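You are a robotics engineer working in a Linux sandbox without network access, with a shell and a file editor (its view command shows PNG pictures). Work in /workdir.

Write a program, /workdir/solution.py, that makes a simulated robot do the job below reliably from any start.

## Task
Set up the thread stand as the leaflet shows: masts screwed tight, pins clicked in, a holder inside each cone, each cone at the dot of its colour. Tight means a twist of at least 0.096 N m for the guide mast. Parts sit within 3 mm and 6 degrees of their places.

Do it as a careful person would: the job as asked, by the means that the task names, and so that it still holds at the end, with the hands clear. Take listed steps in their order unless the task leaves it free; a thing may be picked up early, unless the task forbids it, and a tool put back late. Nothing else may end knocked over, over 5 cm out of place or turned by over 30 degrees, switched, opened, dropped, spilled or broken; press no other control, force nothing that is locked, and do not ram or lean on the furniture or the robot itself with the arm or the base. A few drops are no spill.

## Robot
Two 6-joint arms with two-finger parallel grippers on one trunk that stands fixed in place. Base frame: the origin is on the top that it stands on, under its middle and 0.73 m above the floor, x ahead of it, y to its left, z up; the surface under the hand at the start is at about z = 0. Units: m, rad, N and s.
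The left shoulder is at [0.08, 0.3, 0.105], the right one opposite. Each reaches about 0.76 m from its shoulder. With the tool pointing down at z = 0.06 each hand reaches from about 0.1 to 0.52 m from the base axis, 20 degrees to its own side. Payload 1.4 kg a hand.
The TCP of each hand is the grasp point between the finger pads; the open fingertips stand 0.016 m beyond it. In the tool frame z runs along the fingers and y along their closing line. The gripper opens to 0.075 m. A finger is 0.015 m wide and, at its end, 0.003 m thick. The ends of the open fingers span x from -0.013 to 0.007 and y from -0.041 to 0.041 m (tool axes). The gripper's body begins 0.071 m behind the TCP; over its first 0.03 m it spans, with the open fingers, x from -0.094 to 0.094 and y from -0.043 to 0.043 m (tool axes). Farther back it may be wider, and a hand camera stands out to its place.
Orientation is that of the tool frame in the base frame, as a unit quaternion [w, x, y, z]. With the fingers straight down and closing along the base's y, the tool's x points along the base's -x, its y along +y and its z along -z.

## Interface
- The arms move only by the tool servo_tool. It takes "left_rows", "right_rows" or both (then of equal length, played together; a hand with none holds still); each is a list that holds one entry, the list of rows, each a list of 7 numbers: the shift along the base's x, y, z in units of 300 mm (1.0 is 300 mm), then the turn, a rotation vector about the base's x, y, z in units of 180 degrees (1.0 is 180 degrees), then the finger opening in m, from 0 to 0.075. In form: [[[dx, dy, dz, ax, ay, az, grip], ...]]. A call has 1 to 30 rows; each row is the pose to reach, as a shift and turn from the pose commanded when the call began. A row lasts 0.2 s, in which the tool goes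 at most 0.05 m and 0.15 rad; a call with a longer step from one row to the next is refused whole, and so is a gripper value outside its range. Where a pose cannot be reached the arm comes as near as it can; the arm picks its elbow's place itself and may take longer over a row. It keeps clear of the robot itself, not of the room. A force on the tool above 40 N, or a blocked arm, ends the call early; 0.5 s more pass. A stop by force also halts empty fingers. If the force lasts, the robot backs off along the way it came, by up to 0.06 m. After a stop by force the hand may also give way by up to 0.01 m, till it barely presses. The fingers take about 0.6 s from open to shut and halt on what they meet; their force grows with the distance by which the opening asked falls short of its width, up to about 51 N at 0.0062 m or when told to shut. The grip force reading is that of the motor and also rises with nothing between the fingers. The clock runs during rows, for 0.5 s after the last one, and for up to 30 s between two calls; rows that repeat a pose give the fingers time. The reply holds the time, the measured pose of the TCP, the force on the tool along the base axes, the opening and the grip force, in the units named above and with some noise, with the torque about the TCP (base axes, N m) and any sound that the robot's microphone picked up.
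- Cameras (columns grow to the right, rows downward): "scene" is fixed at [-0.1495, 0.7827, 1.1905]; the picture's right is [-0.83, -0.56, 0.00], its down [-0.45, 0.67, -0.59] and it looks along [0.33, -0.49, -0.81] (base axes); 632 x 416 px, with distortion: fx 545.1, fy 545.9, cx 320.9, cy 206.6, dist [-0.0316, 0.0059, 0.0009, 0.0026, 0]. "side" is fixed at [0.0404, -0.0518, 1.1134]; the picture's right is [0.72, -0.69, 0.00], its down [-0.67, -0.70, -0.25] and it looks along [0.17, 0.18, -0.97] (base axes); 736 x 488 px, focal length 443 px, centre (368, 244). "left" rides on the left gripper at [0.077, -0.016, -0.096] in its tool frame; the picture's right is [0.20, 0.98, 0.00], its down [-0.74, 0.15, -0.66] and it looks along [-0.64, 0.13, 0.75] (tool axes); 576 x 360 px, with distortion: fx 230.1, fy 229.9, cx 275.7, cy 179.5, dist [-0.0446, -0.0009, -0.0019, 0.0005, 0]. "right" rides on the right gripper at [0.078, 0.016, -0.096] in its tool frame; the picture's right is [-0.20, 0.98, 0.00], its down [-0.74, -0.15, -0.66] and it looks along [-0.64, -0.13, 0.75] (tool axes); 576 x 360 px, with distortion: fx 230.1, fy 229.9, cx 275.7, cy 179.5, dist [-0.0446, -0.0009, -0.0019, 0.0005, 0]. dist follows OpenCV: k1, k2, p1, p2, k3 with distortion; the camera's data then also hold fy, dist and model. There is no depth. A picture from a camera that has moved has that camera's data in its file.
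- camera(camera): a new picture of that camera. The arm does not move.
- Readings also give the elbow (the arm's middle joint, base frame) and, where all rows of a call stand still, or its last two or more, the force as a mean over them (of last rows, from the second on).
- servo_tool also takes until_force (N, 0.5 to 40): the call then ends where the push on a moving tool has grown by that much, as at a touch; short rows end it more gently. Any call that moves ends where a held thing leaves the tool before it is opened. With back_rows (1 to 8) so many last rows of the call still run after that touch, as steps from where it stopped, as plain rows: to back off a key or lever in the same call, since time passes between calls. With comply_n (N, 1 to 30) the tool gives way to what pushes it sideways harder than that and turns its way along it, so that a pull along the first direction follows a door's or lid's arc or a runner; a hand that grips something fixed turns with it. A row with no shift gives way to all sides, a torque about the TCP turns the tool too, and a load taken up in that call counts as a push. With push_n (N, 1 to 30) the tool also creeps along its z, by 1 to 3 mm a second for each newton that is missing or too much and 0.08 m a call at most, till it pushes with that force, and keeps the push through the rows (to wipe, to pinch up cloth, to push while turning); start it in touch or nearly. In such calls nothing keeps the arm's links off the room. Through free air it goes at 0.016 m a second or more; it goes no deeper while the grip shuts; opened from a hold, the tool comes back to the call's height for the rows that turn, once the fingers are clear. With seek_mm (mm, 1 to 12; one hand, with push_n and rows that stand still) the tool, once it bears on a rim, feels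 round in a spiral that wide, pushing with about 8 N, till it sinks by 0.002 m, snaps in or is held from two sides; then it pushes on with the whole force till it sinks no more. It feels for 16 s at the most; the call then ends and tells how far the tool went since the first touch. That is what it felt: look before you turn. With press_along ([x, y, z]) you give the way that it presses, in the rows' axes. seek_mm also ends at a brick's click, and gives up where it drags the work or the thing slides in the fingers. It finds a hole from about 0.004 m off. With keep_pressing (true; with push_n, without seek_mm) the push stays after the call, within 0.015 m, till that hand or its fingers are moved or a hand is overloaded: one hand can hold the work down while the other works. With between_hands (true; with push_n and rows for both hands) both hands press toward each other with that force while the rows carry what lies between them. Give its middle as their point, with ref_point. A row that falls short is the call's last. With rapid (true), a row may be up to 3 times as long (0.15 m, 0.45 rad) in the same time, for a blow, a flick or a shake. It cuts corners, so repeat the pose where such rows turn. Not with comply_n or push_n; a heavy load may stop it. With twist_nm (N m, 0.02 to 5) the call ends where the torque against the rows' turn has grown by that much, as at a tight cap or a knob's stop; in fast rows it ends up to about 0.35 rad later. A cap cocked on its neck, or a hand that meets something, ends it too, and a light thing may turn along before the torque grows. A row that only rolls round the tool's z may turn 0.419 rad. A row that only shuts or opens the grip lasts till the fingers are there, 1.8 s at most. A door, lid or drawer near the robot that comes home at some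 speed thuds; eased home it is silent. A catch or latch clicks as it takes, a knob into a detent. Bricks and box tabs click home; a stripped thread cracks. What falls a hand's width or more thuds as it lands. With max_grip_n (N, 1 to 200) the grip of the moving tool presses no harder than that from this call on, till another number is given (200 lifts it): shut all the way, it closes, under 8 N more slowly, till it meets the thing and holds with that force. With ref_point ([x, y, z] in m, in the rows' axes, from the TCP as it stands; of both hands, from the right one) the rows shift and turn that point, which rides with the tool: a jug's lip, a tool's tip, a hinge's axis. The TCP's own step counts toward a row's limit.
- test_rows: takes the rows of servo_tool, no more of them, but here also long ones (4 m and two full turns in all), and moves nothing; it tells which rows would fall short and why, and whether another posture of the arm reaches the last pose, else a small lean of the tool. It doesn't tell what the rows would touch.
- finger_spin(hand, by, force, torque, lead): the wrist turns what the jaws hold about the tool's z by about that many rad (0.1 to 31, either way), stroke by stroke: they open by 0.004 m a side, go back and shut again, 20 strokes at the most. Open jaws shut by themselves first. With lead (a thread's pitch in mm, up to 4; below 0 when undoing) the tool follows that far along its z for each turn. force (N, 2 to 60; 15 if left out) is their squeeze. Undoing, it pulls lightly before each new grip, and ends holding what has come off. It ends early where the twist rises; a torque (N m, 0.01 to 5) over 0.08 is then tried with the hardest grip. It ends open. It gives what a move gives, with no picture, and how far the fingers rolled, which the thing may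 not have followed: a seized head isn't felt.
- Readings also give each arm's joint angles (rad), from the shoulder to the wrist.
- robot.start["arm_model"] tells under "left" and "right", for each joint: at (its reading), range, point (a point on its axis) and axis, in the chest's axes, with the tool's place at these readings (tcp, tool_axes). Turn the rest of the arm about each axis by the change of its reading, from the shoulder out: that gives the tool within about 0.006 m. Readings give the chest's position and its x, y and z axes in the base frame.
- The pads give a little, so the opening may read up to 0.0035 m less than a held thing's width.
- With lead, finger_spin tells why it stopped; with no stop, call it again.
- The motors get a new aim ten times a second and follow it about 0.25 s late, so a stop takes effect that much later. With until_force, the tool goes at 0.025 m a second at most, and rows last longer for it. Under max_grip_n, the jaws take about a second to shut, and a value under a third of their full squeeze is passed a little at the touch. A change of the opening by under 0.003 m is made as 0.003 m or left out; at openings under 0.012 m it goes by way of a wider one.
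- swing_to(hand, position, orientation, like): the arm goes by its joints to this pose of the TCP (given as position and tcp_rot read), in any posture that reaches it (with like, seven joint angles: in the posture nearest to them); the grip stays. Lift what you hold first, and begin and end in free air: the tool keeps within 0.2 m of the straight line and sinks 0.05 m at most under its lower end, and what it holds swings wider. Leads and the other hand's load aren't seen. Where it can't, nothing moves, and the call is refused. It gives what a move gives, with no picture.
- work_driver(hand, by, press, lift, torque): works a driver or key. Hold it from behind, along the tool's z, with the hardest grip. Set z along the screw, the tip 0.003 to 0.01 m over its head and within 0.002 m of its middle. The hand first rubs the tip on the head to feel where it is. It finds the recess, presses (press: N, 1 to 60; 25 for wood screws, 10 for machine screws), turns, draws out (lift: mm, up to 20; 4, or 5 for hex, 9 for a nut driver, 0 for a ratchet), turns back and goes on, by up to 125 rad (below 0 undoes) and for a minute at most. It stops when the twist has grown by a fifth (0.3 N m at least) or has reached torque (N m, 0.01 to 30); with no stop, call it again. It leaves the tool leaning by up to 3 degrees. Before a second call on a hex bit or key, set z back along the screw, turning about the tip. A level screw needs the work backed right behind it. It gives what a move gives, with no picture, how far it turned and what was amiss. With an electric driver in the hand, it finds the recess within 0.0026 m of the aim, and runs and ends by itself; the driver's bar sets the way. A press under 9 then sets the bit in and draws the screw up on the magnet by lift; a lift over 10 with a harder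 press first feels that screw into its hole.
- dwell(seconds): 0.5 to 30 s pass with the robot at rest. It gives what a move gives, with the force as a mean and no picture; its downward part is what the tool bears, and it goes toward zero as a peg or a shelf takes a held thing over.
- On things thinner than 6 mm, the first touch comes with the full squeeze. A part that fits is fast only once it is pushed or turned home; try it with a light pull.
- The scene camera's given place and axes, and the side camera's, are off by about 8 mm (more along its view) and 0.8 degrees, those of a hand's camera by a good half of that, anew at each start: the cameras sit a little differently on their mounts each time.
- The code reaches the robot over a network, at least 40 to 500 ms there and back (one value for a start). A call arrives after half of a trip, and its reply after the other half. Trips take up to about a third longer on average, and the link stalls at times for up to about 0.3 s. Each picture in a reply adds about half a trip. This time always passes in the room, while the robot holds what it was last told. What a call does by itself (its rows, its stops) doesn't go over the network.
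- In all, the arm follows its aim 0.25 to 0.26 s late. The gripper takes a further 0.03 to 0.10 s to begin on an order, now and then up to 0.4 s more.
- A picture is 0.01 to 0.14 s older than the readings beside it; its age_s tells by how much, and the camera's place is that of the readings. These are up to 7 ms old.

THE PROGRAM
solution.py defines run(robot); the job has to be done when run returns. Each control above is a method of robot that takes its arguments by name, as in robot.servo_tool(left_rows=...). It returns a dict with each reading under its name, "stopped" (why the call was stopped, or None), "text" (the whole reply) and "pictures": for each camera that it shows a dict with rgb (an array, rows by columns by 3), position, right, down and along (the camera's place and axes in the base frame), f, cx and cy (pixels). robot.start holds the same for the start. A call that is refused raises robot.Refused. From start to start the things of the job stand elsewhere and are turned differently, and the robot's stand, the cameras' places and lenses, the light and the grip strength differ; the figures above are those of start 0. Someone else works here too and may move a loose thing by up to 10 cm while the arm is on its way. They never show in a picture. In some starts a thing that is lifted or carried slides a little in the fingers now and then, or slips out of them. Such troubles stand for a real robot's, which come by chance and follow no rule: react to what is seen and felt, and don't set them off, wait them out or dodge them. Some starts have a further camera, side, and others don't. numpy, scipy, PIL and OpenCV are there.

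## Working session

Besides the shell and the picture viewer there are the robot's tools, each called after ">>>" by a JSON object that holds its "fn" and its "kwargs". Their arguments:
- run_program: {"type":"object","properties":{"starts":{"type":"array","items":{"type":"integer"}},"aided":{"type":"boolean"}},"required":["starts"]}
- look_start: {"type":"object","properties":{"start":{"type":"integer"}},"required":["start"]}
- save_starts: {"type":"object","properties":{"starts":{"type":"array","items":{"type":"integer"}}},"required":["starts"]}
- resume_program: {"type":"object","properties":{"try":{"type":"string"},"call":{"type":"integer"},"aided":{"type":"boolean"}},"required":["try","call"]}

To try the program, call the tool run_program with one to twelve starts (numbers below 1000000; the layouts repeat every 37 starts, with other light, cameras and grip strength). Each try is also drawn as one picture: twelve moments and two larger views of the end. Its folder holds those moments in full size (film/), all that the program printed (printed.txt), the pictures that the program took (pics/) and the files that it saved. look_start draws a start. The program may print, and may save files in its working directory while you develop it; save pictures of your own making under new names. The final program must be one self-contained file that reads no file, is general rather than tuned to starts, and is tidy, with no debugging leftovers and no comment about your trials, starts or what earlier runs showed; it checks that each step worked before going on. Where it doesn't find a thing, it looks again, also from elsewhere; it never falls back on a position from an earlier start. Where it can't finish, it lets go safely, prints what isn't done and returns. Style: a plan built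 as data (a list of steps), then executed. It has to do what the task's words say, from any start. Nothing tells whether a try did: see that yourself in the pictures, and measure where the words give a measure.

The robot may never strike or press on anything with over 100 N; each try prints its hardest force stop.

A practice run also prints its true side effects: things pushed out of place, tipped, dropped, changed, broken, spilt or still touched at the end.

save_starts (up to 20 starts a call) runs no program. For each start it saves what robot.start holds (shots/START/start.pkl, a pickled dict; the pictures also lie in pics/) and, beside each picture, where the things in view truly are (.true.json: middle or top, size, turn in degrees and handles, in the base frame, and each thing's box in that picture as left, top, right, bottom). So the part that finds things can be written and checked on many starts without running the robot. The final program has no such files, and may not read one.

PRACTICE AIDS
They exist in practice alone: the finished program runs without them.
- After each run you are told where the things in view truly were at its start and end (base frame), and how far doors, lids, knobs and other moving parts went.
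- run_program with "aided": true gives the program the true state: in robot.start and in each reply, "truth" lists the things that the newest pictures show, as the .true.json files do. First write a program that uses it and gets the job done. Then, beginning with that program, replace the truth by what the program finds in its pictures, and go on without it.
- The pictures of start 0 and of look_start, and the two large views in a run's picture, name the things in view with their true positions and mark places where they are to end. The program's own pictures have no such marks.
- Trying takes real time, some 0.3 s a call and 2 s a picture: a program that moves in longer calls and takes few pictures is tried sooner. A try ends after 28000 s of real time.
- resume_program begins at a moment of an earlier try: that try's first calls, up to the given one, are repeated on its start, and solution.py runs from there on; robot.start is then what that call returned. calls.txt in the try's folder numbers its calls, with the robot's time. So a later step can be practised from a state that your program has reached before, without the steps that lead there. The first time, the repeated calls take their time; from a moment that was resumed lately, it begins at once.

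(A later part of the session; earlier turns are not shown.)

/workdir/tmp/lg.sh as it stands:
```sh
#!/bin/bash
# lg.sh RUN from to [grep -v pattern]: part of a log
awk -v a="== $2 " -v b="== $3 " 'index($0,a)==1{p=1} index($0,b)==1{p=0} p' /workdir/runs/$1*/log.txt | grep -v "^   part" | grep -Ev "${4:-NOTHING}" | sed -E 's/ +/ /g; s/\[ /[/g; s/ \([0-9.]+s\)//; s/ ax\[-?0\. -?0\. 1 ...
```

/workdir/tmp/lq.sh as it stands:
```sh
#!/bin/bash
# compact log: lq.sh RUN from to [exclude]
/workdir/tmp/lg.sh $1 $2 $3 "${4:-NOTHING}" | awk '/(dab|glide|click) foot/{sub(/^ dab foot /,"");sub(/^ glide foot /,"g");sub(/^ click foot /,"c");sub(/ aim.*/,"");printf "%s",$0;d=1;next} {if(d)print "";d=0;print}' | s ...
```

```bash
cd /workdir && cat src/k_skills.py src/l_job.py
```

```text
# ---------------------------------------------------------------- handling the parts

TIGHT = 0.13
# A part is home within HOME of its seat's level, and is led BEARING below that.
HOME, BEARING = 3.7 * MM, 4 * MM
# A dab comes down by DAB and aims PRESS below the rim; each joint has a run of RUN_UP at least.
DAB, PRESS, RUN_UP = 13.5 * MM, 5 * MM, 0.014
# Shifts and turns: none, straight up, those that keep a part level, and the most by which an arm is led astray.
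NIL, UP, FLAT = np.zeros(6), np.eye(6)[2], np.array([1, 1, 0, 0, 0, 1])
MOST_STRAY = np.array([0.007, 0.007, 0.004, 0.035, 0.035, 0.035])


class Fitter(Stock):
    """Picks parts up, seats them and fastens them."""

    def __init__(self, robot):
        super().__init__(robot)
        self.planner = Planner(self.world, self.finder)

    def open(self, arm, opening):
        if abs(arm.grip - opening) > MM or abs(arm.stance.opening - opening) > 4 * MM:
            arm.hold(1, opening)

    def close(self, arm, width, squeeze, askew=0.0):
        arm.hold(2, 0, max_grip_n=squeeze)
        if not max(3 * MM, width - 6 * MM) < arm.stance.opening < width + 4 * MM + 0.02 * askew:
            raise Trouble("the fingers did not close on the part")

    def watch(self, arm, part, views):
        """Correct the pose of the part that the hand is going for."""
        views.append(self.look(arm))
        if not (part.seat and part.shape in RODS):
            self.finder.fit(views, part, 1.5 * MM)
            good, in_sight, _ = support(views[-1:], part.signs, part.colour, part.pose[None], 2)[:, 0]
            if in_sight > 60 and good < 0.25 * in_sight:
                part.sureness = 0
        if min(other.sureness for other in self.world.parts) == 0:
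            raise Trouble("something is no longer where it was")

    def approach(self, arm, part, grip, views):
        """Bring the hand before a grip; tells whether that can still be had, as things look from there."""
        handling = HANDLING[part.shape]
        self.open(arm, handling.opening)
        self.travel(arm, arm.solve(part.pose @ grip @ handling.way_out(grip)))
        self.watch(arm, part, views)
        return self.planner.allowed(arm, part, grip)

    def pick(self, arm, part, grip, views):
        handling = HANDLING[part.shape]
        arm.way_out = handling.way_out(grip)
        arm.glide(part.pose @ grip, 0.008, rest=1)
        self.watch(arm, part, views)
        if arm.settle(part.pose @ grip, 1.5 * MM, PAD, 3) > 8 * MM:
            raise Trouble(f"the hand does not get to the {part.shape.name}")
        if part.shape in RODS and part.lying:
            under = carry(part.pose, carry(grip, PAD) * Z)[2] - part.shape.radius(0) - 2 * MM
            arm.glide(moved(arm.tool, Z * min(under - carry(arm.tool, FINGERTIP[1:4] * [1, 0, 1])[:, 2].min(), 0)), 3 * MM)
        self.close(arm, 2 * part.shape.radius(carry(grip, PAD)[2]), handling.squeeze, abs(grip[0 if part.shape is BAR else 2, 1]))
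        arm.take(part, centred(part.shape, inverse(arm.tool) @ part.pose))
        arm.way_out, arm.clear_level = None, arm.tool[2, 3] + part.mouth + LIFT
        part.seat, part.mouth, part.fastened, part.propped = None, 0, False, False
        self.withdraw(arm)

    def holding(self, arm, place, offsets):
        """The tool's poses that hold the part off a place by these shifts, or by shifts and turns."""
        return (moved if np.shape(offsets)[-1] == 3 else nudge)(place.now(self.locator), offsets) @ inverse(arm.in_hand)

    def off(self, arm, place):
        """The shift and turn by which the part that a hand holds is off a place."""
        return twist(place.now(self.locator), arm.tool @ arm.in_hand)

    def offset(self, arm, place):
        return self.off(arm, place)[:3]

    def best_offset(self, arm, place, offsets, wanted):
        """Of the offsets from a place that are wanted most, a near one that leaves the arm room."""
        postures = arm.solve(self.holding(arm, place, offsets))
        gaps = np.where(arm.room(postures) > 0.03, self.room(arm).gaps(np.nan_to_num(postures))[:, 0], -1)
        return offsets[np.argmax(wanted + 300 * np.minimum(gaps, 6 * MM) - 3 * length(offsets - self.offset(arm, place)))]

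    def touch_off(self, arm, seat):
        """Feel how far a rod sticks out of the fingers, on the plate beside its seat."""
        middle, above = seat.now(self.locator)[:3, 3], Z * (seat.mouth + LIFT)
        level = Z * (PLATE_TOP - middle[2])
        spots = circle(12) * (arm.held.shape.radius(0) + 9 * MM) + level + 6 * MM * Z
        spot = self.best_offset(arm, seat, spots, within(self.locator.plate, PLATE_HALF, middle + spots, -0.01)) * [1, 1, 0]
        arm.glide(self.holding(arm, seat, spot + above))
        arm.glide(self.holding(arm, seat, spot + level - 6 * MM * Z), 0.008)
        arm.take(arm.held, arm.in_hand @ frame(Z * (level - self.offset(arm, seat))))
        arm.glide(self.holding(arm, seat, spot + above))
        arm.check_hold()

    def show_foot(self, arm, seat):
        """Hold a rod where its foot shows against a plain ground: a mast's over the mat, a pin's over the plate."""
        locator, foot = self.locator, TELLTALES[arm.held.shape][0]
        offsets = lattice(span(0.042, 0.007), span(0.042, 0.007), [seat.mouth + LIFT])
        tools = self.holding(arm, seat, offsets)
        eyes = (tools @ locator.mount(arm.hand))[:, None, :3, 3]
        halo = np.concatenate([circle(8) * (foot.radius(0) + 3 * MM) + Z * z for z in (-4 * MM, 0, foot.height)])
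        sights = carry(tools @ arm.in_hand, halo) - eyes
        ground = eyes + sights * (PLATE_TOP - eyes[..., 2:]) / sights[..., 2:]
        plain = within(locator.plate, PLATE_HALF, ground)
        if arm.held.shape is MAST:
            plain = ~plain
        else:
            plain &= length(ground[:, :, None] - carry(locator.plate, np.r_[HOLES, DOTS, STUDS])).min(2) > 8 * MM
        arm.glide(self.holding(arm, seat, self.best_offset(arm, seat, offsets, 2 * plain.mean(1))))

    def regard(self, arm, felt=False):
        """See how the part lies in the fingers. felt: how far it sticks out of them is known by touch."""
        view = copy.copy(self.look(arm))
        view.depth = view.depth_to_held
        seen = pose_in_hand(view, arm.tool, arm.held, arm.in_hand, self.chance)
        slide = carry(inverse(seen), PAD) - carry(inverse(arm.in_hand), PAD)
        arm.take(arm.held, seen @ frame(Z * slide * felt))

    def put(self, arm, wanted):
        """Bring the part that the hand holds down on one of these places, or else on free ground. Gives the place."""
        part, (place, in_hand) = arm.held, self.planner.place_for(arm, wanted)
        arm.take(part, in_hand)
        above = Z * (place.mouth + LIFT)
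        self.travel(arm, arm.solve(self.holding(arm, place, above)))
        arm.clear_level, arm.heard_click = self.holding(arm, place, above)[2, 3], False
        if place.mouth:
            self.peck(arm, place)
        else:
            self.regard(arm)
            self.lower(arm, place, NIL)
        if part.shape is BAR and place.on_plate:
            self.regard(arm)
            ends = BAR.rods()[0, :6].reshape(2, 3)
            if length(carry(inverse(place.now(self.locator)) @ arm.tool @ arm.in_hand, ends) - ends).max() > 8 * MM:
                raise Trouble("the guide bar is not down on both pegs")
        return place

    def lower(self, arm, place, aside):
        """Take the part down step by step for as long as it follows, most gently at first."""
        goal = first = self.offset(arm, place)[2]
        for step in itertools.chain([4 * MM] * 2, itertools.repeat(9 * MM)):
            goal = max(goal - step, -BEARING)
            arm.glide(self.holding(arm, place, aside * (1 + max(goal, 0) / max(first, MM)) / 2 + goal * UP), step / 2.2)
            arm.check_hold()
            if goal == -BEARING or self.offset(arm, place)[2] - goal > step + MM:
                return

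    def dab(self, arm, seat, aim):
        """Lift the part and bring it slowly down to this shift and turn from its seat; gives where it got to.

        Each joint comes from the same side every time, so that friction leaves the same miss.
        """
        here = self.off(arm, seat)
        way = np.r_[[here + UP * max(aim[2] + DAB - here[2], 0)], aim + np.outer(np.linspace(DAB, 0, 9), UP)]
        lifted, *descent = arm.solve(self.holding(arm, seat, way))
        turns = descent[-1] - descent[0]
        run_up = np.where(abs(turns) > 0.004, np.sign(turns), [1, 1, 1, 1, -1, 1]) * np.maximum(RUN_UP - abs(turns), 0)
        arm.follow([lifted, *(descent[0] - np.outer([1, 1, 0.5], run_up)), *descent], rest=1)
        arm.check_hold()
        return self.off(arm, seat)

    def take_aim(self, arm, seat, stray, scale):
        """See how the part is held, and learn from dabs in the air how far the arm has to be led astray to hit its mark."""
        if arm.held.shape in RODS:
            self.touch_off(arm, seat)
            self.show_foot(arm, seat)
        self.regard(arm, arm.held.shape in RODS)
        hover = UP * (seat.mouth + 5 * MM)
        arm.glide(self.holding(arm, seat, UP * (seat.mouth + LIFT)))
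        for gain in (1, 0.6, 0.5):
            miss = self.dab(arm, seat, hover + stray) - hover
            stray = np.clip(stray - gain * miss, -MOST_STRAY, MOST_STRAY)
            if gain < 1 and length(miss * scale) < MM:
                break
        return stray - UP * max(stray[2], 0) / 2

    def peck(self, arm, seat):
        """Dab the part's foot where its seat most likely is, until it is home.

        A part that goes over a long pin may catch at more than one level; at each the search begins anew.
        """
        shape, capture = arm.held.shape, HANDLING[arm.held.shape].capture
        scale = np.array([1, 1, 0, 0, 0, STUDS[1, 1] * (shape is BAR)])
        steps, yaws = span(np.clip(4.5 * capture, 6 * MM, 9 * MM), MM / 3), span(0.03 * (shape is BAR), 0.003)
        grid = lattice(steps, steps, [0], [0], [0], yaws)
        likely = (1 + (length(grid * scale) ** 2 + (grid[:, :3] @ arm.tool[:3, 1]) ** 2) / (1.3 * capture) ** 2) ** -2
        odds, stray = likely, NIL
        for count in (7, 9, 11) if capture < 1.5 * MM else (5, 6, 8):
            odds, level, stray = odds ** 0.7 * likely ** 0.3, seat.mouth, self.take_aim(arm, seat, stray, scale)
            for _ in range(count):
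                aim = grid[gaussian_filter(odds.reshape(len(steps), len(steps), -1), 0.75 * (1 + capture / MM)).argmax()]
                here = self.dab(arm, seat, aim + stray + UP * (level - PRESS))
                landed = here * FLAT
                stray = np.clip(stray - 0.35 * (landed - aim), -MOST_STRAY, MOST_STRAY)
                odds = odds * (1 - 0.85 / (1 + (length((grid - landed) * scale) / capture) ** 6))
                if abs(here[2] - level) < 1.5 * MM:
                    continue
                self.lower(arm, seat, landed + stray * (1 - UP))
                here = self.off(arm, seat)
                astray = length(here[:2]) > capture + 6 * MM or shape is MAST and here[2] < -0.7 * FASTENING_TRAVEL
                if here[2] < level - 8 * MM and astray:
                    break
                if here[2] < HOME:
                    return
                odds = likely if here[2] < min(level - 4 * MM, seat.mouth - 0.016) else odds
                level = here[2] if here[2] < seat.mouth - 0.016 else max(here[2], seat.mouth - 3 * MM)
            arm.glide(moved(arm.tool, Z * (seat.mouth + LIFT - self.offset(arm, seat)[2])), 0.008)
        raise Trouble(f"the {shape.name} does not find its seat")

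    def centre(self, arm, seat):
        """Ease a cone, which has play on its holder, off the plate and into the middle of its seat."""
        clear = Z * (self.offset(arm, seat)[2] + 2 * MM)
        arm.glide(self.holding(arm, seat, clear), rest=1)
        self.regard(arm, felt=True)
        arm.settle(self.holding(arm, seat, clear), 0.7 * MM, carry(arm.in_hand, CONE.middle))

    def astray(self, part, view):
        """How far a picture shows a part to stand from the middle of its seat."""
        pose, _ = best_pose([view], part.signs, part.colour, lambda steps: moved(part.pose, steps @ [X, Y]), [2 * MM] * 2, self.chance)
        return length((pose - part.pose)[:2, 3])

    def click(self, arm):
        """Press the pin that stands in its hole until it snaps in; tells whether it did."""
        for force in (6, 10, 14, 18, 23, 28):
            if not arm.heard_click:
                arm.follow(arm.solve(moved(arm.tool, -2 * MM * Z))[None], 1, force=-force * Z, point=arm.in_hand[:3, 3])
        return arm.heard_click

    def release(self, arm, place, sunk=0.0):
        part, handling = arm.held, HANDLING[arm.held.shape]
        arm.glide(arm.tool)
        part.pose = moved(place.now(self.locator), -sunk * Z if place.on_plate else self.offset(arm, place) * [1, 1, 0])
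        if part.upright and not place.on_plate and part.shape is not BAR:
            part.pose = self.finder.rested(part.shape, part.middle, np.eye(4))
        part.mouth, part.fallen = place.mouth + sunk, part.shape in RODS
        if place.on_plate:
            part.seat, part.local = place, inverse(self.locator.plate) @ part.pose
        arm.way_out = handling.way_out(inverse(arm.in_hand))
        arm.take(None, None)
        arm.hold(1, handling.opening)
        self.withdraw(arm)

    def let_go(self, arm):
        """Set down what the hand holds: on free ground, or failing that on whatever is under it."""
        with contextlib.suppress(Trouble):
            self.release(arm, self.put(arm, []))
        if arm.held and arm.has_hold():
            place = Place(self.finder.rested(arm.held.shape, arm.held.middle, frame(0 * Z, arm.held.pose[:3, :3])))
            self.lower(arm, place, NIL)
            self.release(arm, place)

    def screw(self, mast):
        """Turn the mast that stands on its stud, stroke by stroke, until it resists with more than TIGHT.

        The fingers slip on it before the thread can come to harm.
        """
        arm, grips, door = self.planner.screwing(mast)
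        handling = HANDLING[MAST]

        def stroke(grips, **options):
            reply = arm.follow(arm.solve(mast.seat.now(self.locator) @ grips), rapid=True, **options)
            if reply["stopped"]:
                raise Trouble("the hand is stopped at the mast")
            return reply[arm.hand + "_moment"][2]

        self.open(arm, handling.opening)
        self.travel(arm, arm.solve(mast.seat.now(self.locator) @ grips[door] @ frame(handling.retreat)))
        self.look(arm)
        arm.way_out = frame(handling.retreat)
        arm.glide(mast.seat.now(self.locator) @ grips[door], 0.01)
        stroke(grips[door::-1])
        self.look(arm)
        idle, turned, resisted = stroke(grips), 0, 0
        while resisted < 2 and turned < 9:
            stroke(grips[::-1])
            self.close(arm, 2 * MAST.radius(0.09), 40 if turned < 5.6 else 200)
            torque = stroke(grips, force=-1.5 * Z, point=PAD) - idle
            resisted = resisted + 1 if torque > TIGHT else 0
            turned += (len(grips) - 1) / 36
            arm.glide(arm.tool)
            arm.hold(1, handling.opening)
        stroke(grips[door:][::-1])
        self.withdraw(arm)
        self.locator.loosen_plate(MM, 0.005)
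        if resisted < 2:
            raise Trouble("the mast does not get tight")
        mast.local, mast.fastened = moved(mast.seat.pose, -FASTENING_TRAVEL * Z), True


def pose_in_hand(view, tool, part, in_hand, chance):
    """The pose of a held part in a picture: as a rule within its play, at times slid or pivoted well beyond."""
    shape, signs, play = part.shape, TELLTALES[part.shape], HANDLING[part.shape].play
    firmness = max(2, support([view], signs, part.colour, (tool @ in_hand)[None])[1, 0] / 30)
    along = in_hand[:3, 0 if shape is BAR else 2]
    ways = np.r_[np.c_[[np.cross(Y, along), Y, along], np.zeros((3, 3))], np.c_[np.zeros((2, 3)), [Y, np.cross(Y, along)]]]

    def moves(steps):
        return tool @ nudge(frame(PAD), steps @ ways) @ frame(-PAD) @ in_hand

    starts = [(np.zeros(5), play), (np.zeros(5), play * [2.5, 1, 2.5, 3, 1])]
    if shape in RODS:
        scan = lattice([0], span(MM, MM), span(9 * MM, MM), span(0.3, 0.012), [0])
        good, in_sight, _ = support([view], signs, part.colour, moves(scan), 1.5)
        starts.append((scan[np.argmax(good - 0.25 * in_sight - firmness * np.log1p((scan / play) ** 2).sum(1))], play))
    fits = [best_pose([view], signs, part.colour, lambda steps: moves(start + steps), spreads, chance, firmness)
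            for start, spreads in starts]
    handicaps = (0.1 * abs(fits[0][1]) + 2 * firmness) * np.arange(len(fits))
    return inverse(tool) @ fits[np.argmax([merit for _, merit in fits] - handicaps)][0]


def centred(shape, in_hand):
    """The pose that a part takes between the fingers when they close on it."""
    axis = in_hand[:3, 2]
    facing = in_hand[:3, 1] * np.sign(in_hand[1, 1]) if shape is BAR else unit(Y - axis * axis[1])
    in_hand = nudge(frame(PAD), np.r_[0 * Z, np.cross(facing, Y)]) @ frame(-PAD) @ in_hand
    return moved(in_hand, -Y * in_hand[1, 3])


# ---------------------------------------------------------------- the job

ATTEMPTS, PASSES = 8, 2
MOST_ASTRAY = 2.5 * MM
# Pictures or readings that make no sense fail an attempt like any other trouble.
SETBACKS = (Trouble, ValueError, IndexError, cv2.error)


class Job(Fitter):
    def __init__(self, robot):
        super().__init__(robot)
        self.order = {}

    def seat(self, shape, rank):
        """Seats are filled from the far side toward the supply, so that the near ones can serve for handing over."""
        if shape not in self.order:
            supply = np.mean([part.middle for part in self.parts(shape)] or [0 * Z], 0)
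            self.order[shape] = sorted(SEATS[shape], key=lambda seat: -length(seat.now(self.locator)[:3, 3] - supply))
        return self.order[shape][rank]

    def in_place(self, shape, seat):
        return any(part.seat is seat and part.fastened and part.sureness for part in self.parts(shape))

    def borne(self, shape, seat):
        """Whether what a part goes on is in its place."""
        if shape is BAR:
            return all(self.in_place(MAST, stud) for stud in SEATS[MAST])
        under = {HOLDER: PIN, CONE: HOLDER}.get(shape)
        return not under or self.in_place(under, SEATS[under][SEATS[shape].index(seat)])

    def choose(self, shape, seat, attempt):
        colour = self.eyes.dot_colours[SEATS[CONE].index(seat)] if shape is CONE else None
        if [shape, colour] in self.given_up and attempt % 3 == 1:
            self.given_up.remove([shape, colour])
            self.take_stock()
        parts = [part for part in self.parts(shape, colour) if not part.fastened or part.seat is seat]
        begun = [part for part in parts if part.seat is seat or any(arm.held is part for arm in self.arms.values())]
        if not parts:
            raise Trouble(f"no {shape.name} for this seat is found")
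        parts.sort(key=lambda part: (not part.seat, length(part.middle - seat.now(self.locator)[:3, 3])))
        return (begun or parts[attempt // 2 % len(parts):])[0]

    def take_up(self, part, seat):
        """Pick a part up for the next leg of its way to a seat."""
        views, arms = [], self.arms.values()
        if not part.mouth:
            with contextlib.suppress(Trouble):
                arms = [self.planner.first_leg(part, seat).arm]
            views = self.inspect(part, arms)
            if not views:
                raise Trouble(f"the {part.shape.name} is no longer where it was")
        for _ in range(4):
            leg = self.planner.first_leg(part, seat)
            if self.approach(leg.arm, part, leg.grip, views):
                self.pick(leg.arm, part, leg.grip, views)
                return leg
        raise Trouble(f"the hand finds no room at the {part.shape.name}")

    def bring(self, part, seat, afresh):
        """Take a part to its seat, by way of other places if need be. Gives the arm that holds it there.

        afresh: if it is still held from an earlier attempt, it is set down and gripped anew.
        """
        for _ in range(5):
            held = [Leg(arm, None, [] if afresh else [seat]) for arm in self.arms.values() if arm.held is part]
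            leg = held[0] if held else self.take_up(part, seat)
            place = self.put(leg.arm, leg.places and leg.places + self.planner.free_seats(part.shape))
            if place is seat:
                return leg.arm
            self.release(leg.arm, place)
        raise Trouble(f"the {part.shape.name} gets no nearer to its seat")

    def install(self, attempt, shape, rank):
        seat = self.seat(shape, rank)
        if self.in_place(shape, seat):
            return
        if not self.borne(shape, seat):
            raise Trouble(f"what the {shape.name} goes on is not in its place")
        part = self.choose(shape, seat, attempt)
        if not (shape is MAST and part.seat is seat):
            arm = self.bring(part, seat, shape in (HOLDER, CONE) or attempt % 3 == 2)
            clicked = shape is PIN and self.click(arm)
            if shape is CONE:
                self.centre(arm, seat)
            self.release(arm, seat, FASTENING_TRAVEL * clicked)
            view = self.look(arm)
            if shape is PIN and not clicked:
                raise Trouble("the pin does not click")
            if shape is CONE and attempt < 3 and self.astray(part, view) > MOST_ASTRAY:
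                raise Trouble("the cone stands off its middle")
        if shape is MAST:
            self.screw(part)
        part.fastened = True
        if not part.sureness:
            raise Trouble(f"the {shape.name} does not show in its seat")

    def recover(self):
        """Get the hands out of tight places, and bring what is known up to date."""
        for arm in self.arms.values():
            if arm.held and not arm.has_hold():
                part = arm.held
                arm.take(None, None)
                self.lose(part)
            if not arm.held and arm.stance.opening < 0.028:
                arm.hold(1, 0.04)
            self.withdraw(arm)
        if not any(arm.held for arm in self.arms.values()):
            self.take_stock()

    def find_things(self, attempt):
        if not self.world.mat_known:
            self.raise_hands()
            self.get_bearings()
            self.survey()

    def look_over(self, attempt):
        """See that the cones and the bar are still in their places."""
        seated = [part for part in self.parts(CONE) + self.parts(BAR) if part.seat]
        if seated:
            targets = np.array([part.middle for part in seated])[:, None]
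            list(self.tour(self.arms.values(), targets, np.ones(len(targets)), 0.26, 3))
        self.take_stock()

    def clear_hands(self, attempt):
        for arm in self.arms.values():
            self.park(arm)

    def carry_out(self, step):
        for attempt in range(ATTEMPTS):
            try:
                if self.world.mat_known:
                    self.recover()
                step.action(self, attempt, *step.details)
                return True
            except SETBACKS as trouble:
                print(f"{step.words}: {trouble}")
                if self.errand:
                    arm, joints = self.errand
                    arm.mishaps, self.errand = arm.mishaps[-15:] + [joints], None
        for arm in self.arms.values():
            if arm.held:
                with contextlib.suppress(*SETBACKS):
                    self.let_go(arm)
        return False

    def work_through(self, plan):
        """Carry out the steps in their order. Gives those that are not done."""
        undone = []
        for number, step in enumerate(plan):
            if not self.carry_out(step):
                undone.append(step)
                if step.vital:
                    return undone + plan[number + 1:]
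        return [step for step in plan if step in undone or step.details and not self.in_place(step.details[0], self.seat(*step.details))]


@dataclass
class Step:
    """vital: no later step can be done without it."""
    words: str
    action: object
    details: tuple = ()
    vital: bool = False


PLAN = [Step("find the base plate and the parts", Job.find_things, vital=True),
        *(Step(f"{words} ({rank + 1} of {len(SEATS[shape])})", Job.install, (shape, rank))
          for shape, words in ((MAST, "screw a mast tight"), (PIN, "click a pin in"), (HOLDER, "put a holder on its pin"),
                               (CONE, "put a cone at its dot"), (BAR, "put the guide bar on the masts"))
          for rank in range(len(SEATS[shape]))),
        Step("look the stand over", Job.look_over),
        Step("take the hands clear", Job.clear_hands)]


def run(robot):
    job = Job(robot)
    for _ in range(PASSES):
        undone = job.work_through(PLAN)
        if not undone:
            break
    print("Not done: " + "; ".join(step.words for step in undone) if undone else "The thread stand is set up.")
```

```bash
cd /workdir && cat src/i_look.py src/j_stock.py; cat tmp/rp.py
```

```text
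# ---------------------------------------------------------------- getting about and looking

FOLDED, PARKED = np.array([[0, -0.55, 1.95, 1.2, 0, 0], [0, -0.1, 1.7, 1.4, 0, 0]])
TALLEST, TALLEST_LOOSE = 0.18, 0.11
KEPT_VIEWS = 30


class Scout:
    """Takes the arms from place to place, and their cameras to where they see what is wanted."""

    def __init__(self, robot):
        self.robot = robot
        self.eyes = Eyes(robot.start)
        self.locator = self.eyes.locator
        self.arms = {hand: Arm(robot, hand, self.eyes) for hand in HANDS}
        self.world = World(self.locator, self.arms)
        self.chance = np.random.default_rng(0)
        self.views, self.errand = [], None
        self.lid = TALLEST

    def room(self, arm):
        held = arm.held
        return Room(arm, self.world.obstacles(arm.hand, (held,)), arm.stance.opening, held and held.shape, arm.in_hand, self.lid)

    def withdraw(self, arm):
        """Take the hand out from among the parts: by the way, or up to the level, that was noted for that."""
        arm.anchor()
        way, level, arm.way_out, arm.clear_level = arm.way_out, arm.clear_level, None, None
        if way is not None:
            arm.glide(arm.tool @ way, 0.01)
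        elif level is not None and level > arm.tool[2, 3] + 2 * MM:
            arm.glide(moved(arm.tool, Z * (level - arm.tool[2, 3])), 0.01)
        arm.check_hold()

    def travel(self, arm, joints, alone=True):
        """Take an arm to a posture; alone: the other arm gets out of the way first."""
        for other in self.arms.values():
            if alone and other is not arm:
                self.park(other)
        self.withdraw(arm)
        self.errand = (arm, joints) if alone else self.errand
        reply = arm.follow(eased(self.room(arm).route(arm.joints, joints)), rest=1, free=True)
        arm.check_hold()
        if reply["stopped"] or abs(arm.joints - joints).max() > 0.12:
            raise Trouble(f"the {arm.hand} arm did not get through")

    def park(self, arm):
        if abs(arm.joints - arm.rest).max() > 0.15:
            self.travel(arm, arm.rest, alone=False)

    def choose_rest(self, arm):
        """Turn the arm outward as far as there is room, its elbow out of the other arm's way."""
        yaws = np.outer(np.linspace(1.4, 0, 8) * HANDS[arm.hand], np.eye(6)[0])
        postures = np.r_[PARKED + yaws[:4], FOLDED + yaws]
        gaps = Room(arm, self.world.obstacles(arm.hand), OPEN).clearance(postures)
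        arm.rest = postures[np.argmax(np.minimum(gaps, 0.03))]

    def look(self, arm):
        view = View(self.robot.camera(camera=arm.hand)["pictures"][arm.hand])
        arm.note(view.pose @ inverse(self.locator.mounts[arm.hand]))
        held = [carry(arm.in_hand, hull) for hull in arm.held.shape.hulls()] if arm.held else []
        spheres = rod_beads(self.world.rods(arm.hand, (arm.held,)))
        if self.eyes.take_in(view, arm.hand, arm.stance, spheres, held):
            self.views = self.views[-KEPT_VIEWS:] + [view]
            if self.world.mat_known:
                self.world.note_leaflet(view)
        for part in self.world.parts:
            if part.seat:
                part.pose = self.locator.plate @ part.local
        return view

    def sight(self, arm, cameras, targets, distance):
        """How well each camera sees each target, a target being points that all have to show."""
        lens = self.eyes.lens(arm.hand, arm.stance.opening)
        points = targets.reshape(-1, 3)
        local = carry(inverse(cameras), points)
        away = length(local)
        steep = (cameras[:, None, 2, 3] - points[:, 2]) / away
        quality = lens.sees(local) * np.clip(2.5 - 1.5 * away / distance, 0, 1) * np.clip(4 * steep - 1.2, 0, 1)
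        return quality.reshape(len(cameras), *targets.shape[:2]).min(2)

    def vantage(self, arm, targets, weights, distance, earlier):
        """The posture that shows most of the targets, away from earlier views, and its worth."""
        count, chance, mount = 8000, self.chance, self.locator.mount(arm.hand)
        middles = targets.mean(1)[chance.choice(len(targets), count, p=weights / weights.sum())]
        away = middles - arm_root(arm.hand)
        yaw, lean, roll = chance.uniform([-1.6, -0.5, -2], [1.6, 1.1, 2], (count, 3)).T
        tools = turn(2, np.arctan2(away[:, 1], away[:, 0]) + yaw) @ turn(1, -lean) @ turn(2, roll) @ turn(1, np.pi)
        rays = unit(chance.uniform([-0.7, -0.55, 1], [0.7, 0.05, 1], (count, 3))) * chance.uniform(0.7, 1.15, (count, 1))
        tools = moved(tools, middles - carry(tools, carry(mount, rays * distance)[:, None])[:, 0])
        postures = arm.solve(tools)
        usable = np.flatnonzero(arm.room(postures) > 0.06)[:900]
        postures, cameras = postures[usable], tools[usable] @ mount
        worth = self.sight(arm, cameras, targets, distance) @ weights
        for view in earlier:
            worth *= 1 - 0.9 * np.exp(-(length(cameras[:, :3, 3] - view.eye) / (0.45 * distance)) ** 2)
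        worth /= 1 + 0.6 * length((postures - arm.joints) * JOINT_SWEEP)
        room = Room(arm, self.world.obstacles(arm.hand, parked=True), arm.stance.opening, lid=self.lid)
        order = np.argsort(-worth)
        for first in range(0, len(order), 48):
            batch = order[first:first + 48]
            for best in batch[(room.gaps(postures[batch]) > [0.02, 0]).all(1)][:1]:
                return postures[best], worth[best]
        return None, 0

    def tour(self, arms, targets, weights, distance, most, fading=0.3, earlier=()):
        """Yield views of the targets; what has been seen counts less for the next one."""
        weights, views = np.array(weights, float), list(earlier)
        for _ in range(most):
            offers = {arm: self.vantage(arm, targets, weights, distance, views) for arm in arms}
            arm = max(offers, key=lambda arm: offers[arm][1])
            if not offers[arm][1]:
                return
            try:
                self.travel(arm, offers[arm][0])
            except Trouble:
                continue
            views.append(self.look(arm))
            weights *= 1 - (1 - fading) * self.sight(arm, views[-1].pose[None], targets, distance)[0]
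            yield views[-1]

    def raise_hands(self):
        for arm in [arm for arm in self.arms.values() if arm.rest is not FOLDED]:
            arm.anchor()
            start = forward(arm.hand, arm.rest)[:3, 3]
            inward = unit((arm_root(arm.hand) - start) * [1, 1, 0])
            arm.glide(leaning_tool(arm.hand, start + 0.06 * inward + 0.08 * Z, 0.35), 0.02)
            arm.rest = FOLDED

    def get_bearings(self):
        """Find the plate and the mat with both hands, and learn how the arms err."""
        for arm in self.arms.values():
            places = lattice(np.arange(0.16, 0.37, 0.04), span(0.3, 0.04), [PLATE_TOP])
            rows = places[:, None] + DOTS[::2, 1:2] * Y * 1.15
            if self.eyes.whites:
                rows = carry(self.locator.plate, DOTS)[:, None]
            for _ in self.tour([arm], rows, np.ones(len(rows)), 0.45, 16):
                if arm.hand in self.eyes.whites:
                    break
            else:
                raise Trouble(f"the {arm.hand} hand's camera does not find the base plate")
            spots = carry(self.locator.plate, lattice(span(0.06, 0.06), span(0.18, 0.045), [0]))[:, None]
            list(self.tour([arm], spots, np.ones(len(spots)), 0.32, 4, fading=0.6))
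        if self.locator.mat is None:
            raise Trouble("the mat is not found")


# ---------------------------------------------------------------- keeping track of the parts

SURE = 0.55
TABLE_LOW, TABLE_HIGH = np.array([-0.42, -0.64]), np.array([0.37, 0.57])


class Stock(Scout):
    """Finds the parts, and finds them again when they have been moved or have slipped."""

    def __init__(self, robot):
        super().__init__(robot)
        self.finder = Finder(self.world, self.chance)
        self.lost_at, self.given_up = None, []

    def parts(self, shape, colour=None):
        return [part for part in self.world.parts if part.shape is shape and colour in (None, part.colour)]

    def lacking(self):
        kit = [(BAR, None, 1), (RACK, WOOD, 1), *((CONE, colour, 1) for colour in self.eyes.dot_colours),
               (HOLDER, None, 5), (MAST, None, 2), (PIN, None, 5)]
        counts = [count - len(self.parts(*kind)) - self.given_up.count(kind) for *kind, count in kit]
        return [(shape, colour, count) for (shape, colour, _), count in zip(kit, counts) if count > 0]

    def table_cells(self, pitch):
        axes = (np.arange(low, high, pitch) for low, high in zip(TABLE_LOW, TABLE_HIGH))
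        return carry(self.locator.mat, lattice(*axes, [-MAT_TOP]))

    def explore(self, count):
        """Look at those places on the table that the pictures so far show least.

        What is lacking is expected near where it was lost, or else near others of its kind.
        """
        locator, cells = self.locator, self.table_cells(0.04) + 0.02 * Z
        cells = cells[self.world.obstacles(None, self.world.parts, parked=True).distance(cells + 0.02 * Z) > 0]
        if self.lost_at is None:
            weights = np.exp(-length(np.maximum(abs(carry(inverse(locator.mat), cells)[:, :2]) - MAT_HALF, 0)) / 0.2)
            weights *= ~within(locator.plate, PLATE_HALF, cells)
            kin = [part.middle for shape, _, _ in self.lacking() for part in self.parts(shape)] if self.world.parts else []
            if kin:
                weights *= 0.1 + np.exp(-length(cells[:, None] - kin).min(1) / 0.15)
        else:
            weights = np.exp(-length((cells - self.lost_at)[:, :2]) / 0.08)
        for view in self.views:
            weights *= 1 - 0.8 * view.sees(cells) * np.clip((0.5 - length(cells - view.eye)) / 0.15, 0, 1)
        list(self.tour(self.arms.values(), cells[:, None], weights + 1e-9, 0.32, count))

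    def survey(self):
        self.explore(4)
        self.locator.centre_mat(self.views)
        self.explore(4)
        self.locator.centre_mat(self.views)
        self.world.mat_known = True
        for view in self.views:
            self.world.note_leaflet(view)
        self.take_stock()
        self.lid = TALLEST_LOOSE
        for arm in self.arms.values():
            self.choose_rest(arm)

    def search(self, views, shape, colour, around=None, reach=0.0, instead=None):
        """Parts of a kind in these views that are not known yet, all over the table or around a place."""
        pitch = {CONE: 8, BAR: 5, RACK: 6}.get(shape, 4) * MM / (2 if 0 < reach < 0.05 else 1)
        if around is None:
            cells = self.table_cells(pitch)
            if shape not in (CONE, HOLDER) and self.lost_at is None:
                cells = cells[within(self.locator.mat, MAT_HALF, cells) & ~within(self.locator.plate, PLATE_HALF, cells)]
        else:
            cells = around * [1, 1, 0] + lattice(span(reach, pitch), span(reach, pitch), [0])
        room = self.world.obstacles(None, (instead,), parked=True)
        cells = cells[room.distance(cells + Z * (self.locator.floor(cells)[:, None] + 6 * MM)) > min(7.5 * MM, 0.8 * shape.radius(0))]
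        taken = [part for part in self.world.parts if part is not instead]
        return self.finder.search(views, shape, colour, cells, taken, instead.fallen if instead else self.lost_at is not None)

    def on_seats(self, shape, colour):
        """Parts of a kind that have dropped right into a seat."""
        parts = [Part(shape, seat.now(self.locator), colour, seat.mouth, seat, seat.pose)
                 for seat in SEATS.get(shape, ()) if all(part.seat is not seat for part in self.world.parts)]
        for part in parts:
            part.sureness = self.finder.fit(self.views, part, 3 * MM)
        return [part for part in parts if part.sureness > 0.45]

    def add(self, part):
        self.world.parts.append(part)
        part.origin, part.fallen = Place(part.pose), self.lost_at is not None
        part.trusted = part.sureness >= SURE and not part.fallen
        for view in self.views:
            view.hide_behind(rod_beads(part.rods()))
        if part.shape is MAST and part.upright and not part.seat:
            part.mouth = 16 * MM
            self.world.fittings.append([*part.foot, *(part.foot + Z * part.mouth), 5 * MM, 5 * MM])
        if part.shape is BAR and self.lost_at is None:
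            self.world.fittings += [[*carry(part.pose, [x, -0.014, -0.008]), *carry(part.pose, [x, 0.014, -0.008]), 0.009, 0.009]
                                    for x in (-0.1, 0.1)]
        if part.shape is RACK:
            for hole in carry(part.pose, RACK_HOLES):
                self.add(Part(PIN, frame(hole), mouth=RACK.height, sureness=SURE))

    def lose(self, part):
        """Strike a part from the list. If it had been there, the pictures so far show it where it no longer is."""
        self.world.parts.remove(part)
        if part.trusted:
            self.views, self.lost_at = [], part.middle

    def take_stock(self, rounds=7):
        """Look until every part is known for sure, or has to be given up."""
        for wider in range(rounds):
            for shape, colour, _ in self.lacking():
                count = sum(count for *kind, count in self.lacking() if kind == [shape, colour])
                if count and self.views and (shape is not PIN or self.lost_at is not None):
                    found = self.search(self.views, shape, colour, self.lost_at if shape in RODS else None, 0.14 + 0.05 * wider)
                    found += self.on_seats(shape, colour) if self.lost_at is not None else []
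                    for part in sorted(found, key=lambda part: -part.sureness)[:count]:
                        self.add(part)
            for part in [part for part in self.world.parts if not part.trusted or not part.sureness]:
                self.inspect(part, self.arms.values())
            if not self.lacking():
                return
            self.explore(3)
        self.given_up += [[shape, colour] for shape, colour, count in self.lacking() for _ in range(count)]

    def inspect(self, part, arms):
        """Find a part anew from near by. Gives the views; none, if it isn't there and has been struck off."""
        points = rod_beads(part.rods())[:, :3]
        targets = (points[[0, len(points) // 2, -1], None] + circle(4) * part.shape.radius(0)).reshape(1, -1, 3)
        views = []
        for view in self.tour(arms, targets, [1], self.lid + 0.11 + 0.3 * length(points[0] - points[-1]), 4):
            views.append(view)
            plain = len(views) > 1 or part.shape is CONE and not part.fallen
            if plain and self.refind(part, views) and (len(views) > 1 or part.axis[2] > 0.99):
                part.sureness, part.trusted = 1, True
                return views
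        if not views and part.trusted:
            part.sureness = SURE
            raise Trouble(f"no camera gets a view of the {part.shape.name}")
        self.lose(part)
        return []

    def refind(self, part, views):
        if part.mouth or part.shape in (BAR, RACK):
            trial = copy.copy(part)
            found = [trial] if self.finder.fit(views, trial, 3 * MM) > 0.36 else []
        else:
            found = self.search(views, part.shape, part.colour, part.middle, 0.024, part)
            found = [other for other in found if other.sureness > 0.42]
        if found:
            part.pose, part.local, part.propped = found[0].pose, found[0].local, found[0].propped
        return bool(found)

    def look(self, arm):
        """Take a picture, and put in doubt what it should show but doesn't."""
        view = super().look(arm)
        for part in self.world.parts:
            covered = part.shape is HOLDER and any(length(cone.foot - part.foot) < 0.02 for cone in self.parts(CONE))
            if part.shape in (CONE, HOLDER, BAR) and not covered and part is not arm.held and length(part.middle - view.eye) < 0.33:
                good, in_sight, whole = support([view], part.signs, part.colour, part.pose[None], 3)[:, 0]
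                if in_sight > max(40, 0.6 * whole) and good < 0.15 * in_sight:
                    part.sureness = 0
        return view


# replay the filter: rp.py RUN n [lines]
from dv import *
import lib
class Stub:
    def __init__(s,*a,**k): pass
def ck(run,step=1):
    class U(pickle.Unpickler):
        def find_class(s,m,n):
            if hasattr(lib,n) and not m.startswith(('numpy','builtins','copyreg','_codecs')): return getattr(lib,n)
            return super().find_class(m,n)
        def persistent_load(s,k):
            if k=='robot': return None
            if isinstance(k,tuple) and k[0]=='cls': return getattr(lib,k[1])
            if isinstance(k,tuple):
                v=View.__new__(View); v.__dict__.update(k[1]); v.depth=v.depth.astype(np.float32); v.white=k[2]; return v
            return IDS[k]
    IDS={sh.name:sh for sh in(MAST,PIN,HOLDER,CONE,BAR,RACK)}; IDS.update({f'{sh.name}{i}':p for sh in SEATS for i,p in enumerate(SEATS[sh])})
    j=U(open(glob.glob(f'/workdir/runs/{run}*/ck{step:02d}_*.pkl')[0],'rb')).load()[0]; lo=j.locator
    for h in HANDS:
        if (h,'root') not in lo.at:
            n=len(lo.state); lo.at[h,'root']=slice(n,n+6); lo.state=np.r_[lo.state,np.zeros(6)]; c=np.zeros((n+6,n+6)); c[:n,:n]=lo.cover; c[n:,n:]=np.eye(6)*1e-8; lo.cover=c
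    for a in j.arms.values(): a.__dict__.setdefault('mishaps',[])
    return j
SH={s.name:s for s in(MAST,PIN,HOLDER,CONE,BAR,RACK)}
def replay(run,n,each=None):
    old=ck(run).eyes; e=Eyes.__new__(Eyes); e.__dict__.update(old.__dict__); e.locator=Locator(old.locator.mounts); e.dot_colours=None; e.whites={}
    out=[]
    for i,f in enumerate(sorted(glob.glob(f'/workdir/runs/{run}*/v*.pkl'))[:n]):
        v=load(f); v.was=v.pose; v.white=np.percentile(v.raw[::4, ::4].reshape(-1, 3), 95, axis=0); v.st=Stance(**v.stance)
        held=[carry(v.held[1],h) for h in SH[v.held[0]].hulls()] if v.held else []
        ok=e.take_in(v,v.hand,v.st,np.zeros((0,4)),held)
        if ok: out.append(v)
        if i in(13,17) and e.locator.mat is not None: e.locator.centre_mat(out)
        if each: each(i,v,e)
    return e,out
if __name__=='__main__':
    T=[]
    def each(i,v,e): T.append(f'{i}{v.hand[0]} {v.plate_met}/{v.plate_seen} {v.mat_met}/{v.mat_seen}')
    e,V=replay(sys.argv[1],int(sys.argv[2]),each); print(' | '.join(T)); lo=e.locator
    for k in lo.at: print(k,lo[k]*1000)
```

```bash
cd /workdir && grep -n "^== " runs/039_start193/log.txt | head -30; tmp/lq.sh 039_start193 3 4 | head -120 | cut -c1-260
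```

```text
1:== 0 find the base plate and the parts call 0 t0 real 0 cpu 0 mem 96
107:== 1 screw a mast tight (1 of 2) call 103 t327 real 376 cpu 25 mem 322
167:== 2 screw a mast tight (2 of 2) call 182 t517 real 726 cpu 27 mem 322
229:== 3 click a pin in (1 of 5) call 262 t718 real 1068 cpu 29 mem 322
408:== 4 click a pin in (2 of 5) call 449 t1180 real 1968 cpu 40 mem 322
555:== 5 click a pin in (3 of 5) call 671 t1996 real 3005 cpu 326 mem 352
586:== 6 click a pin in (4 of 5) call 701 t2052 real 3142 cpu 327 mem 352
615:== 7 click a pin in (5 of 5) call 729 t2104 real 3262 cpu 328 mem 352
800:== 8 put a holder on its pin (1 of 5) call 1017 t3193 real 4565 cpu 697 mem 354
872:== 9 put a holder on its pin (2 of 5) call 1103 t3431 real 4826 cpu 711 mem 354
1048:== 10 put a holder on its pin (3 of 5) call 1199 t3800 real 6373 cpu 1943 mem 354
1273:== 11 put a holder on its pin (4 of 5) call 1474 t4664 real 7108 cpu 2003 mem 354
1556:== 12 put a holder on its pin (5 of 5) call 1823 t5766 real 8149 cpu 2084 mem 354
1574:== 13 put a cone at its dot (1 of 5) call 1835 t5799 real 8182 cpu 2087 mem 354
1583:== 14 put a cone at its dot (2 of 5) call 1835 t5799 real 8182 cpu 2087 mem 354
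1592:== 15 put a cone at its dot (3 of 5) call 1835 t5799 real 8182 cpu 2087 mem 354
1601:== 16 put a cone at its dot (4 of 5) call 1835 t5799 real 8182 cpu 2087 mem 354
1610:== 17 put a cone at its dot (5 of 5) call 1835 t5799 real 8182 cpu 2087 mem 354
1654:== 18 put the guide bar on the masts (1 of 1) call 1874 t5864 real 8274 cpu 2089 mem 354
1690:== 19 look the stand over call 1903 t5921 real 8367 cpu 2090 mem 354
1694:== 20 take the hands clear call 1911 t5948 real 8387 cpu 2091 mem 354
1695:== end call 1912 t5954 real 8390
== 3 click a pin in (1 of 5) call 262 t718 real 1068 cpu 29 mem 322
 first_leg -> left lean 54 at [-7. 4. 55.9] skew 0.00 to [264.5 389.6 19. ] goal
 v50 l t725 [280 24 79] plate 0/0 mat 7/16 
 watch -> pin[432.4 -44.9 9. ] s0.55
 [265 t725] pick left pin[432.4 -44.9 9. ] s0.55
 v51 l t727 [306 8 55] plate 0/0 mat 14/18 
 watch -> pin[438.2 -45.4 9. ] s0.55
 settle -> 1.2
 close -> w 6.6 of 8.0
 pick -> foot[38.7 0. 42. ] ax[-82.1 0. -57.1] w6.6
 [272 t734] put left
 place_for -> wanted
 touch_off -> foot[38.1 0. 41.6] ax[-82.1 0. -57.1] w6.6
 [277 t744] regard foot[38.1 0. 41.6] ax[-82.1 0. -57.1] w6.6
 v52 l t744 [259 243 82] plate 65/89 mat 22/59 
 truth: held believed [-19. -123.7 47. ] pin[-16. -116. 46.]t0
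 regard -> foot[38. 0.2 41.7] ax[-82. -0.2 -57.3] w6.6
[-13.8 -136.4 4.8][-11.3 -136.4 5. ][-13.3 -136.9 0.6][-12.7 -136.4 0.6][-12.4 -135.6 0.5][-12. -136.6 0.5][-11.6 -136.7 0.4][-11.1 -134.7 0.5][-11.1 -137.8 0.7]
 touch_off -> foot[38.2 0.2 41.9] ax[-82. -0.2 -57.3] w6.6
 [293 t784] regard foot[38.2 0.2 41.9] ax[-82. -0.2 -57.3] w6.6
 v53 l t784 [266 244 83] plate 66/89 mat 24/51 
 truth: held believed [-26. -123.9 45.8] pin[-22. -114. 46.]t4
 regard -> foot[37.8 -1.1 42.3] ax[-81.7 1.7 -57.7] w6.6
[-10.5 -135.8 5.8][-12.3 -134. 3.6][-12.5 -136.1 3.9][-11. -136. -0.2][-11.8 -136.3 -0. ][-14.1 -133.8 -0. ][-11.4 -133.9 -0. ][-13.6 -139.5 0.2][-10.8 -137.1 -0.2][-12.6 -137.1 0.2][-12.9 -135.1 -0.1][-12.5 -139.8 -0. ]
 touch_off -> foot[36.6 -1.1 41.5] ax[-81.7 1.7 -57.7] w6.6
 [312 t834] regard foot[36.6 -1.1 41.5] ax[-81.7 1.7 -57.7] w6.6
 v54 l t834 [257 243 82] plate 66/96 mat 22/57 
 truth: held believed [-18.3 -123. 45.6] pin[-14. -113. 45.]t6
 regard -> foot[43.8 0.3 32.3] ax[-92.6 1.3 -37.6] w6.6
[-11.3 -134.2 5.8][-11.9 -135.9 3.8][-11.8 -135.7 1.1][-11.2 -135.8 1. ][-10.6 -138.4 0.6][-12.1 -138. 0.8][-9.3 -135.4 1.3][-13.1 -134. 1.5]g[-13.1 -133.9 1.5]g[-13.7 -133.9 1.4][-10.9 -133.4 1.5][-15.1 -136.7 1.5][-12.6 -137.4 0.3][-13.2 -132.5 1.2][-13.6 -1
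!!! click a pin in (1 of 5): the pin does not find its seat
 [331 t888] put left
 place_for -> OTHER [267.2 185.5 19. ]
 touch_off -> foot[44.4 0.3 32.5] ax[-92.6 1.3 -37.6] w6.6
 [336 t898] regard foot[44.4 0.3 32.5] ax[-92.6 1.3 -37.6] w6.6
 v55 l t898 [105 171 54] plate 129/246 mat 2/7 
 truth: held believed [21.8 60.4 45.4] pin[30. 61. 45.]t7
 regard -> foot[44.2 0.6 32.8] ax[-92.4 0.8 -38.2] w6.6
[-11.4 68.5 2.4][-12.4 67.9 6.5][-15.6 72.5 1. ][-12.6 69.9 0.3][-13.1 68.8 0.2][-13.4 70. 1.4][-12.6 68.7 0.2][-11.4 66.9 -0.1][-11.7 69.9 1.1]
 touch_off -> foot[45.2 0.6 33.2] ax[-92.4 0.8 -38.2] w6.6
 [352 t939] regard foot[45.2 0.6 33.2] ax[-92.4 0.8 -38.2] w6.6
 v56 l t939 [111 171 56] plate 144/242 mat 0/4 
 truth: held believed [16.2 60.1 45.9] pin[24. 60. 46.]t7
 regard -> foot[45. 1.1 33.7] ax[-92.2 0.2 -38.6] w6.6
[-7.5 65. 3.5][-11.5 71. 5.7][-13.9 66.3 6.3][-14.7 69.5 -0. ][-13.5 69.2 0.6][-12.7 70. 0.1][-12.6 68.3 0.5][-10.5 69.2 -0.8][-11.6 67.7 0.5][-13.2 66.9 0.1][-9.5 66.8 -0.2][-9.4 67.3 -0.5]
 touch_off -> foot[45.1 1.1 33.7] ax[-92.2 0.2 -38.6] w6.6
 [371 t990] regard foot[45.1 1.1 33.7] ax[-92.2 0.2 -38.6] w6.6
 v57 l t990 [111 172 55] plate 153/243 mat 3/9 
 truth: held believed [15.5 60. 43.1] pin[24. 60. 43.]t6
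 regard -> foot[45.2 1.3 33.5] ax[-92.3 -0. -38.4] w6.6
[-11.4 66.4 5.5][-10.5 66.3 4.2][-10.5 68.8 5.2][-13.3 71. -0.1][-13.1 69.4 -1.3][-11.6 68.1 -0.5][-15.6 68.8 -0.4][-10.1 67.9 -0.5][-15. 68.9 0.1][-14. 68.2 -1. ][-11.7 66.1 -1.6]g[-12.6 67.5 -0.1][-13. 66.8 -1.3][-9.5 68.5 0.1][-16. 67.1 -0.8]
!!! click a pin in (1 of 5): the pin does not find its seat
 [389 t1045] put left
 place_for -> OTHER [210.2 -76.7 16. ] ax[71. 71. 0.]
 [391 t1053] regard foot[45.2 1.3 33.5] ax[-92.3 -0. -38.4] w6.6
 v58 l t1053 [239 -79 159] plate 4/4 mat 1/2 
 truth: held believed [24. 304.6 4.1] pin[22. 305. 12.]t84
 regard -> foot[45. 0.8 33.9] ax[-92.2 0.5 -38.7] w6.6
g[47.3 330.1 0.8]g[47.3 331. -4.3]g[48.2 330.7 -12.8]g[48.5 330.9 -14.4]
 put -> off [0.7 -0.9 -3.4] -3.4] [-0.4 -0.4 -0.1]
 [396 t1059] release off [0.7 -0.9 -3.4]
 first_leg -> left lean 60 at [-12.1 0. 57. ] skew 0.00 to [264.2 390.2 19. ] goal
 [399 t1063] inspect pin[211.1 -77.6 16. ] ax[71. 71. 0.] s0.55
 v59 l t1066 [173 -33 230] plate 135/137 mat 1/7 
 v60 l t1072 [299 112 163] plate 0/0 mat 1/11 
 refind -> False pin[211.1 -77.6 16. ] ax[71. 71. 0.] s0.55
 v61 l t1077 [397 2 158] plate 0/0 mat 3/10 
 refind -> False pin[211.1 -77.6 16. ] ax[71. 71. 0.] s0.55
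 v62 l t1083 [110 72 159] plate 0/0 mat 22/40 
 refind -> False pin[211.1 -77.6 16. ] ax[71. 71. 0.] s0.55
 [407 t1083] lose pin[211.1 -77.6 16. ] ax[71. 71. 0.] s0.55
 inspect -> 0 pin[211.1 -77.6 16. ] ax[71. 71. 0.] s0.55
!!! click a pin in (1 of 5): the pin is no longer where it was
 v63 l t1086 [63 58 237] plate 40/46 mat 11/29 
 v64 l t1092 [112 -138 260] plate 25/26 mat 8/15 
 v65 r t1107 [244 -345 238] plate 0/0 mat 153/196 
 [415 t1107] add pin[214.1 -76.7 13. ] ax[71. 71. 0.] s0.68
 [415 t1107] inspect pin[214.1 -76.7 13. ] ax[71. 71. 0.] s0.68
 v66 r t1112 [294 -69 231] plate 232/244 mat 151/169 
 v67 r t1121 [87 3 182] plate 49/50 mat 195/282 
 refind -> True pin[213.4 -77. 13. ] ax[70. 71. 0.] s0.68
 inspect -> 2 pin[213.4 -77. 13. ] ax[70. 71. 0.] s1.00
 first_leg -> left lean 47 at [-1.9 7.1 56.8] skew 0.00 to [264.7 390. 19. ] goal
 v68 l t1136 [370 62 100] plate 0/0 mat 6/11 
 watch -> pin[427.5 -85.7 9. ] s0.55
 [424 t1136] pick left pin[427.5 -85.7 9. ] s0.55
 v69 l t1138 [373 39 72] plate 0/0 mat 8/13 
 watch -> pin[427.6 -87.1 9. ] s0.55
 settle -> 1.4
 close -> w 6.6 of 8.0
 pick -> foot[34.8 0. 47.6] ax[-73.7 -0. -67.6] w6.6
 [430 t1144] put left
 place_for -> wanted
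 touch_off -> foot[34.7 -0. 47.5] ax[-73.7 -0. -67.6] w6.6
 [436 t1159] regard foot[34.7 -0. 47.5] ax[-73.7 -0. -67.6] w6.6
 v70 l t1159 [311 223 103] plate 99/130 mat 38/67 
 truth: held believed [-35.4 -100.4 47.6] pin[-35. -103. 47.]t1
 regard -> foot[34.2 0.3 47.9] ax[-73.3 -0.4 -68. ] w6.6
[-13. -135.7 4.7][-12. -136.5 5.1][-11.4 -136.4 -3.9]g[-11.5 -136.2 -5.9]g[-11.3 -136.4 -6.6]
 put -> off [-0.6 0.4 1.4] 1.4] [0.1 0.1 -0.3]
c[-11. -135.1 -8.3]
 ! l 1176.9 None ['heard: snap']
c[-10.8 -133.9 -12.4]
 click -> foot [263.2 387.9 14.6]
 [445 t1177] release off [-1.1 -2.2 -4.4]
 v71 l t1180 [288 228 105] plate 78/118 mat 45/78 
```

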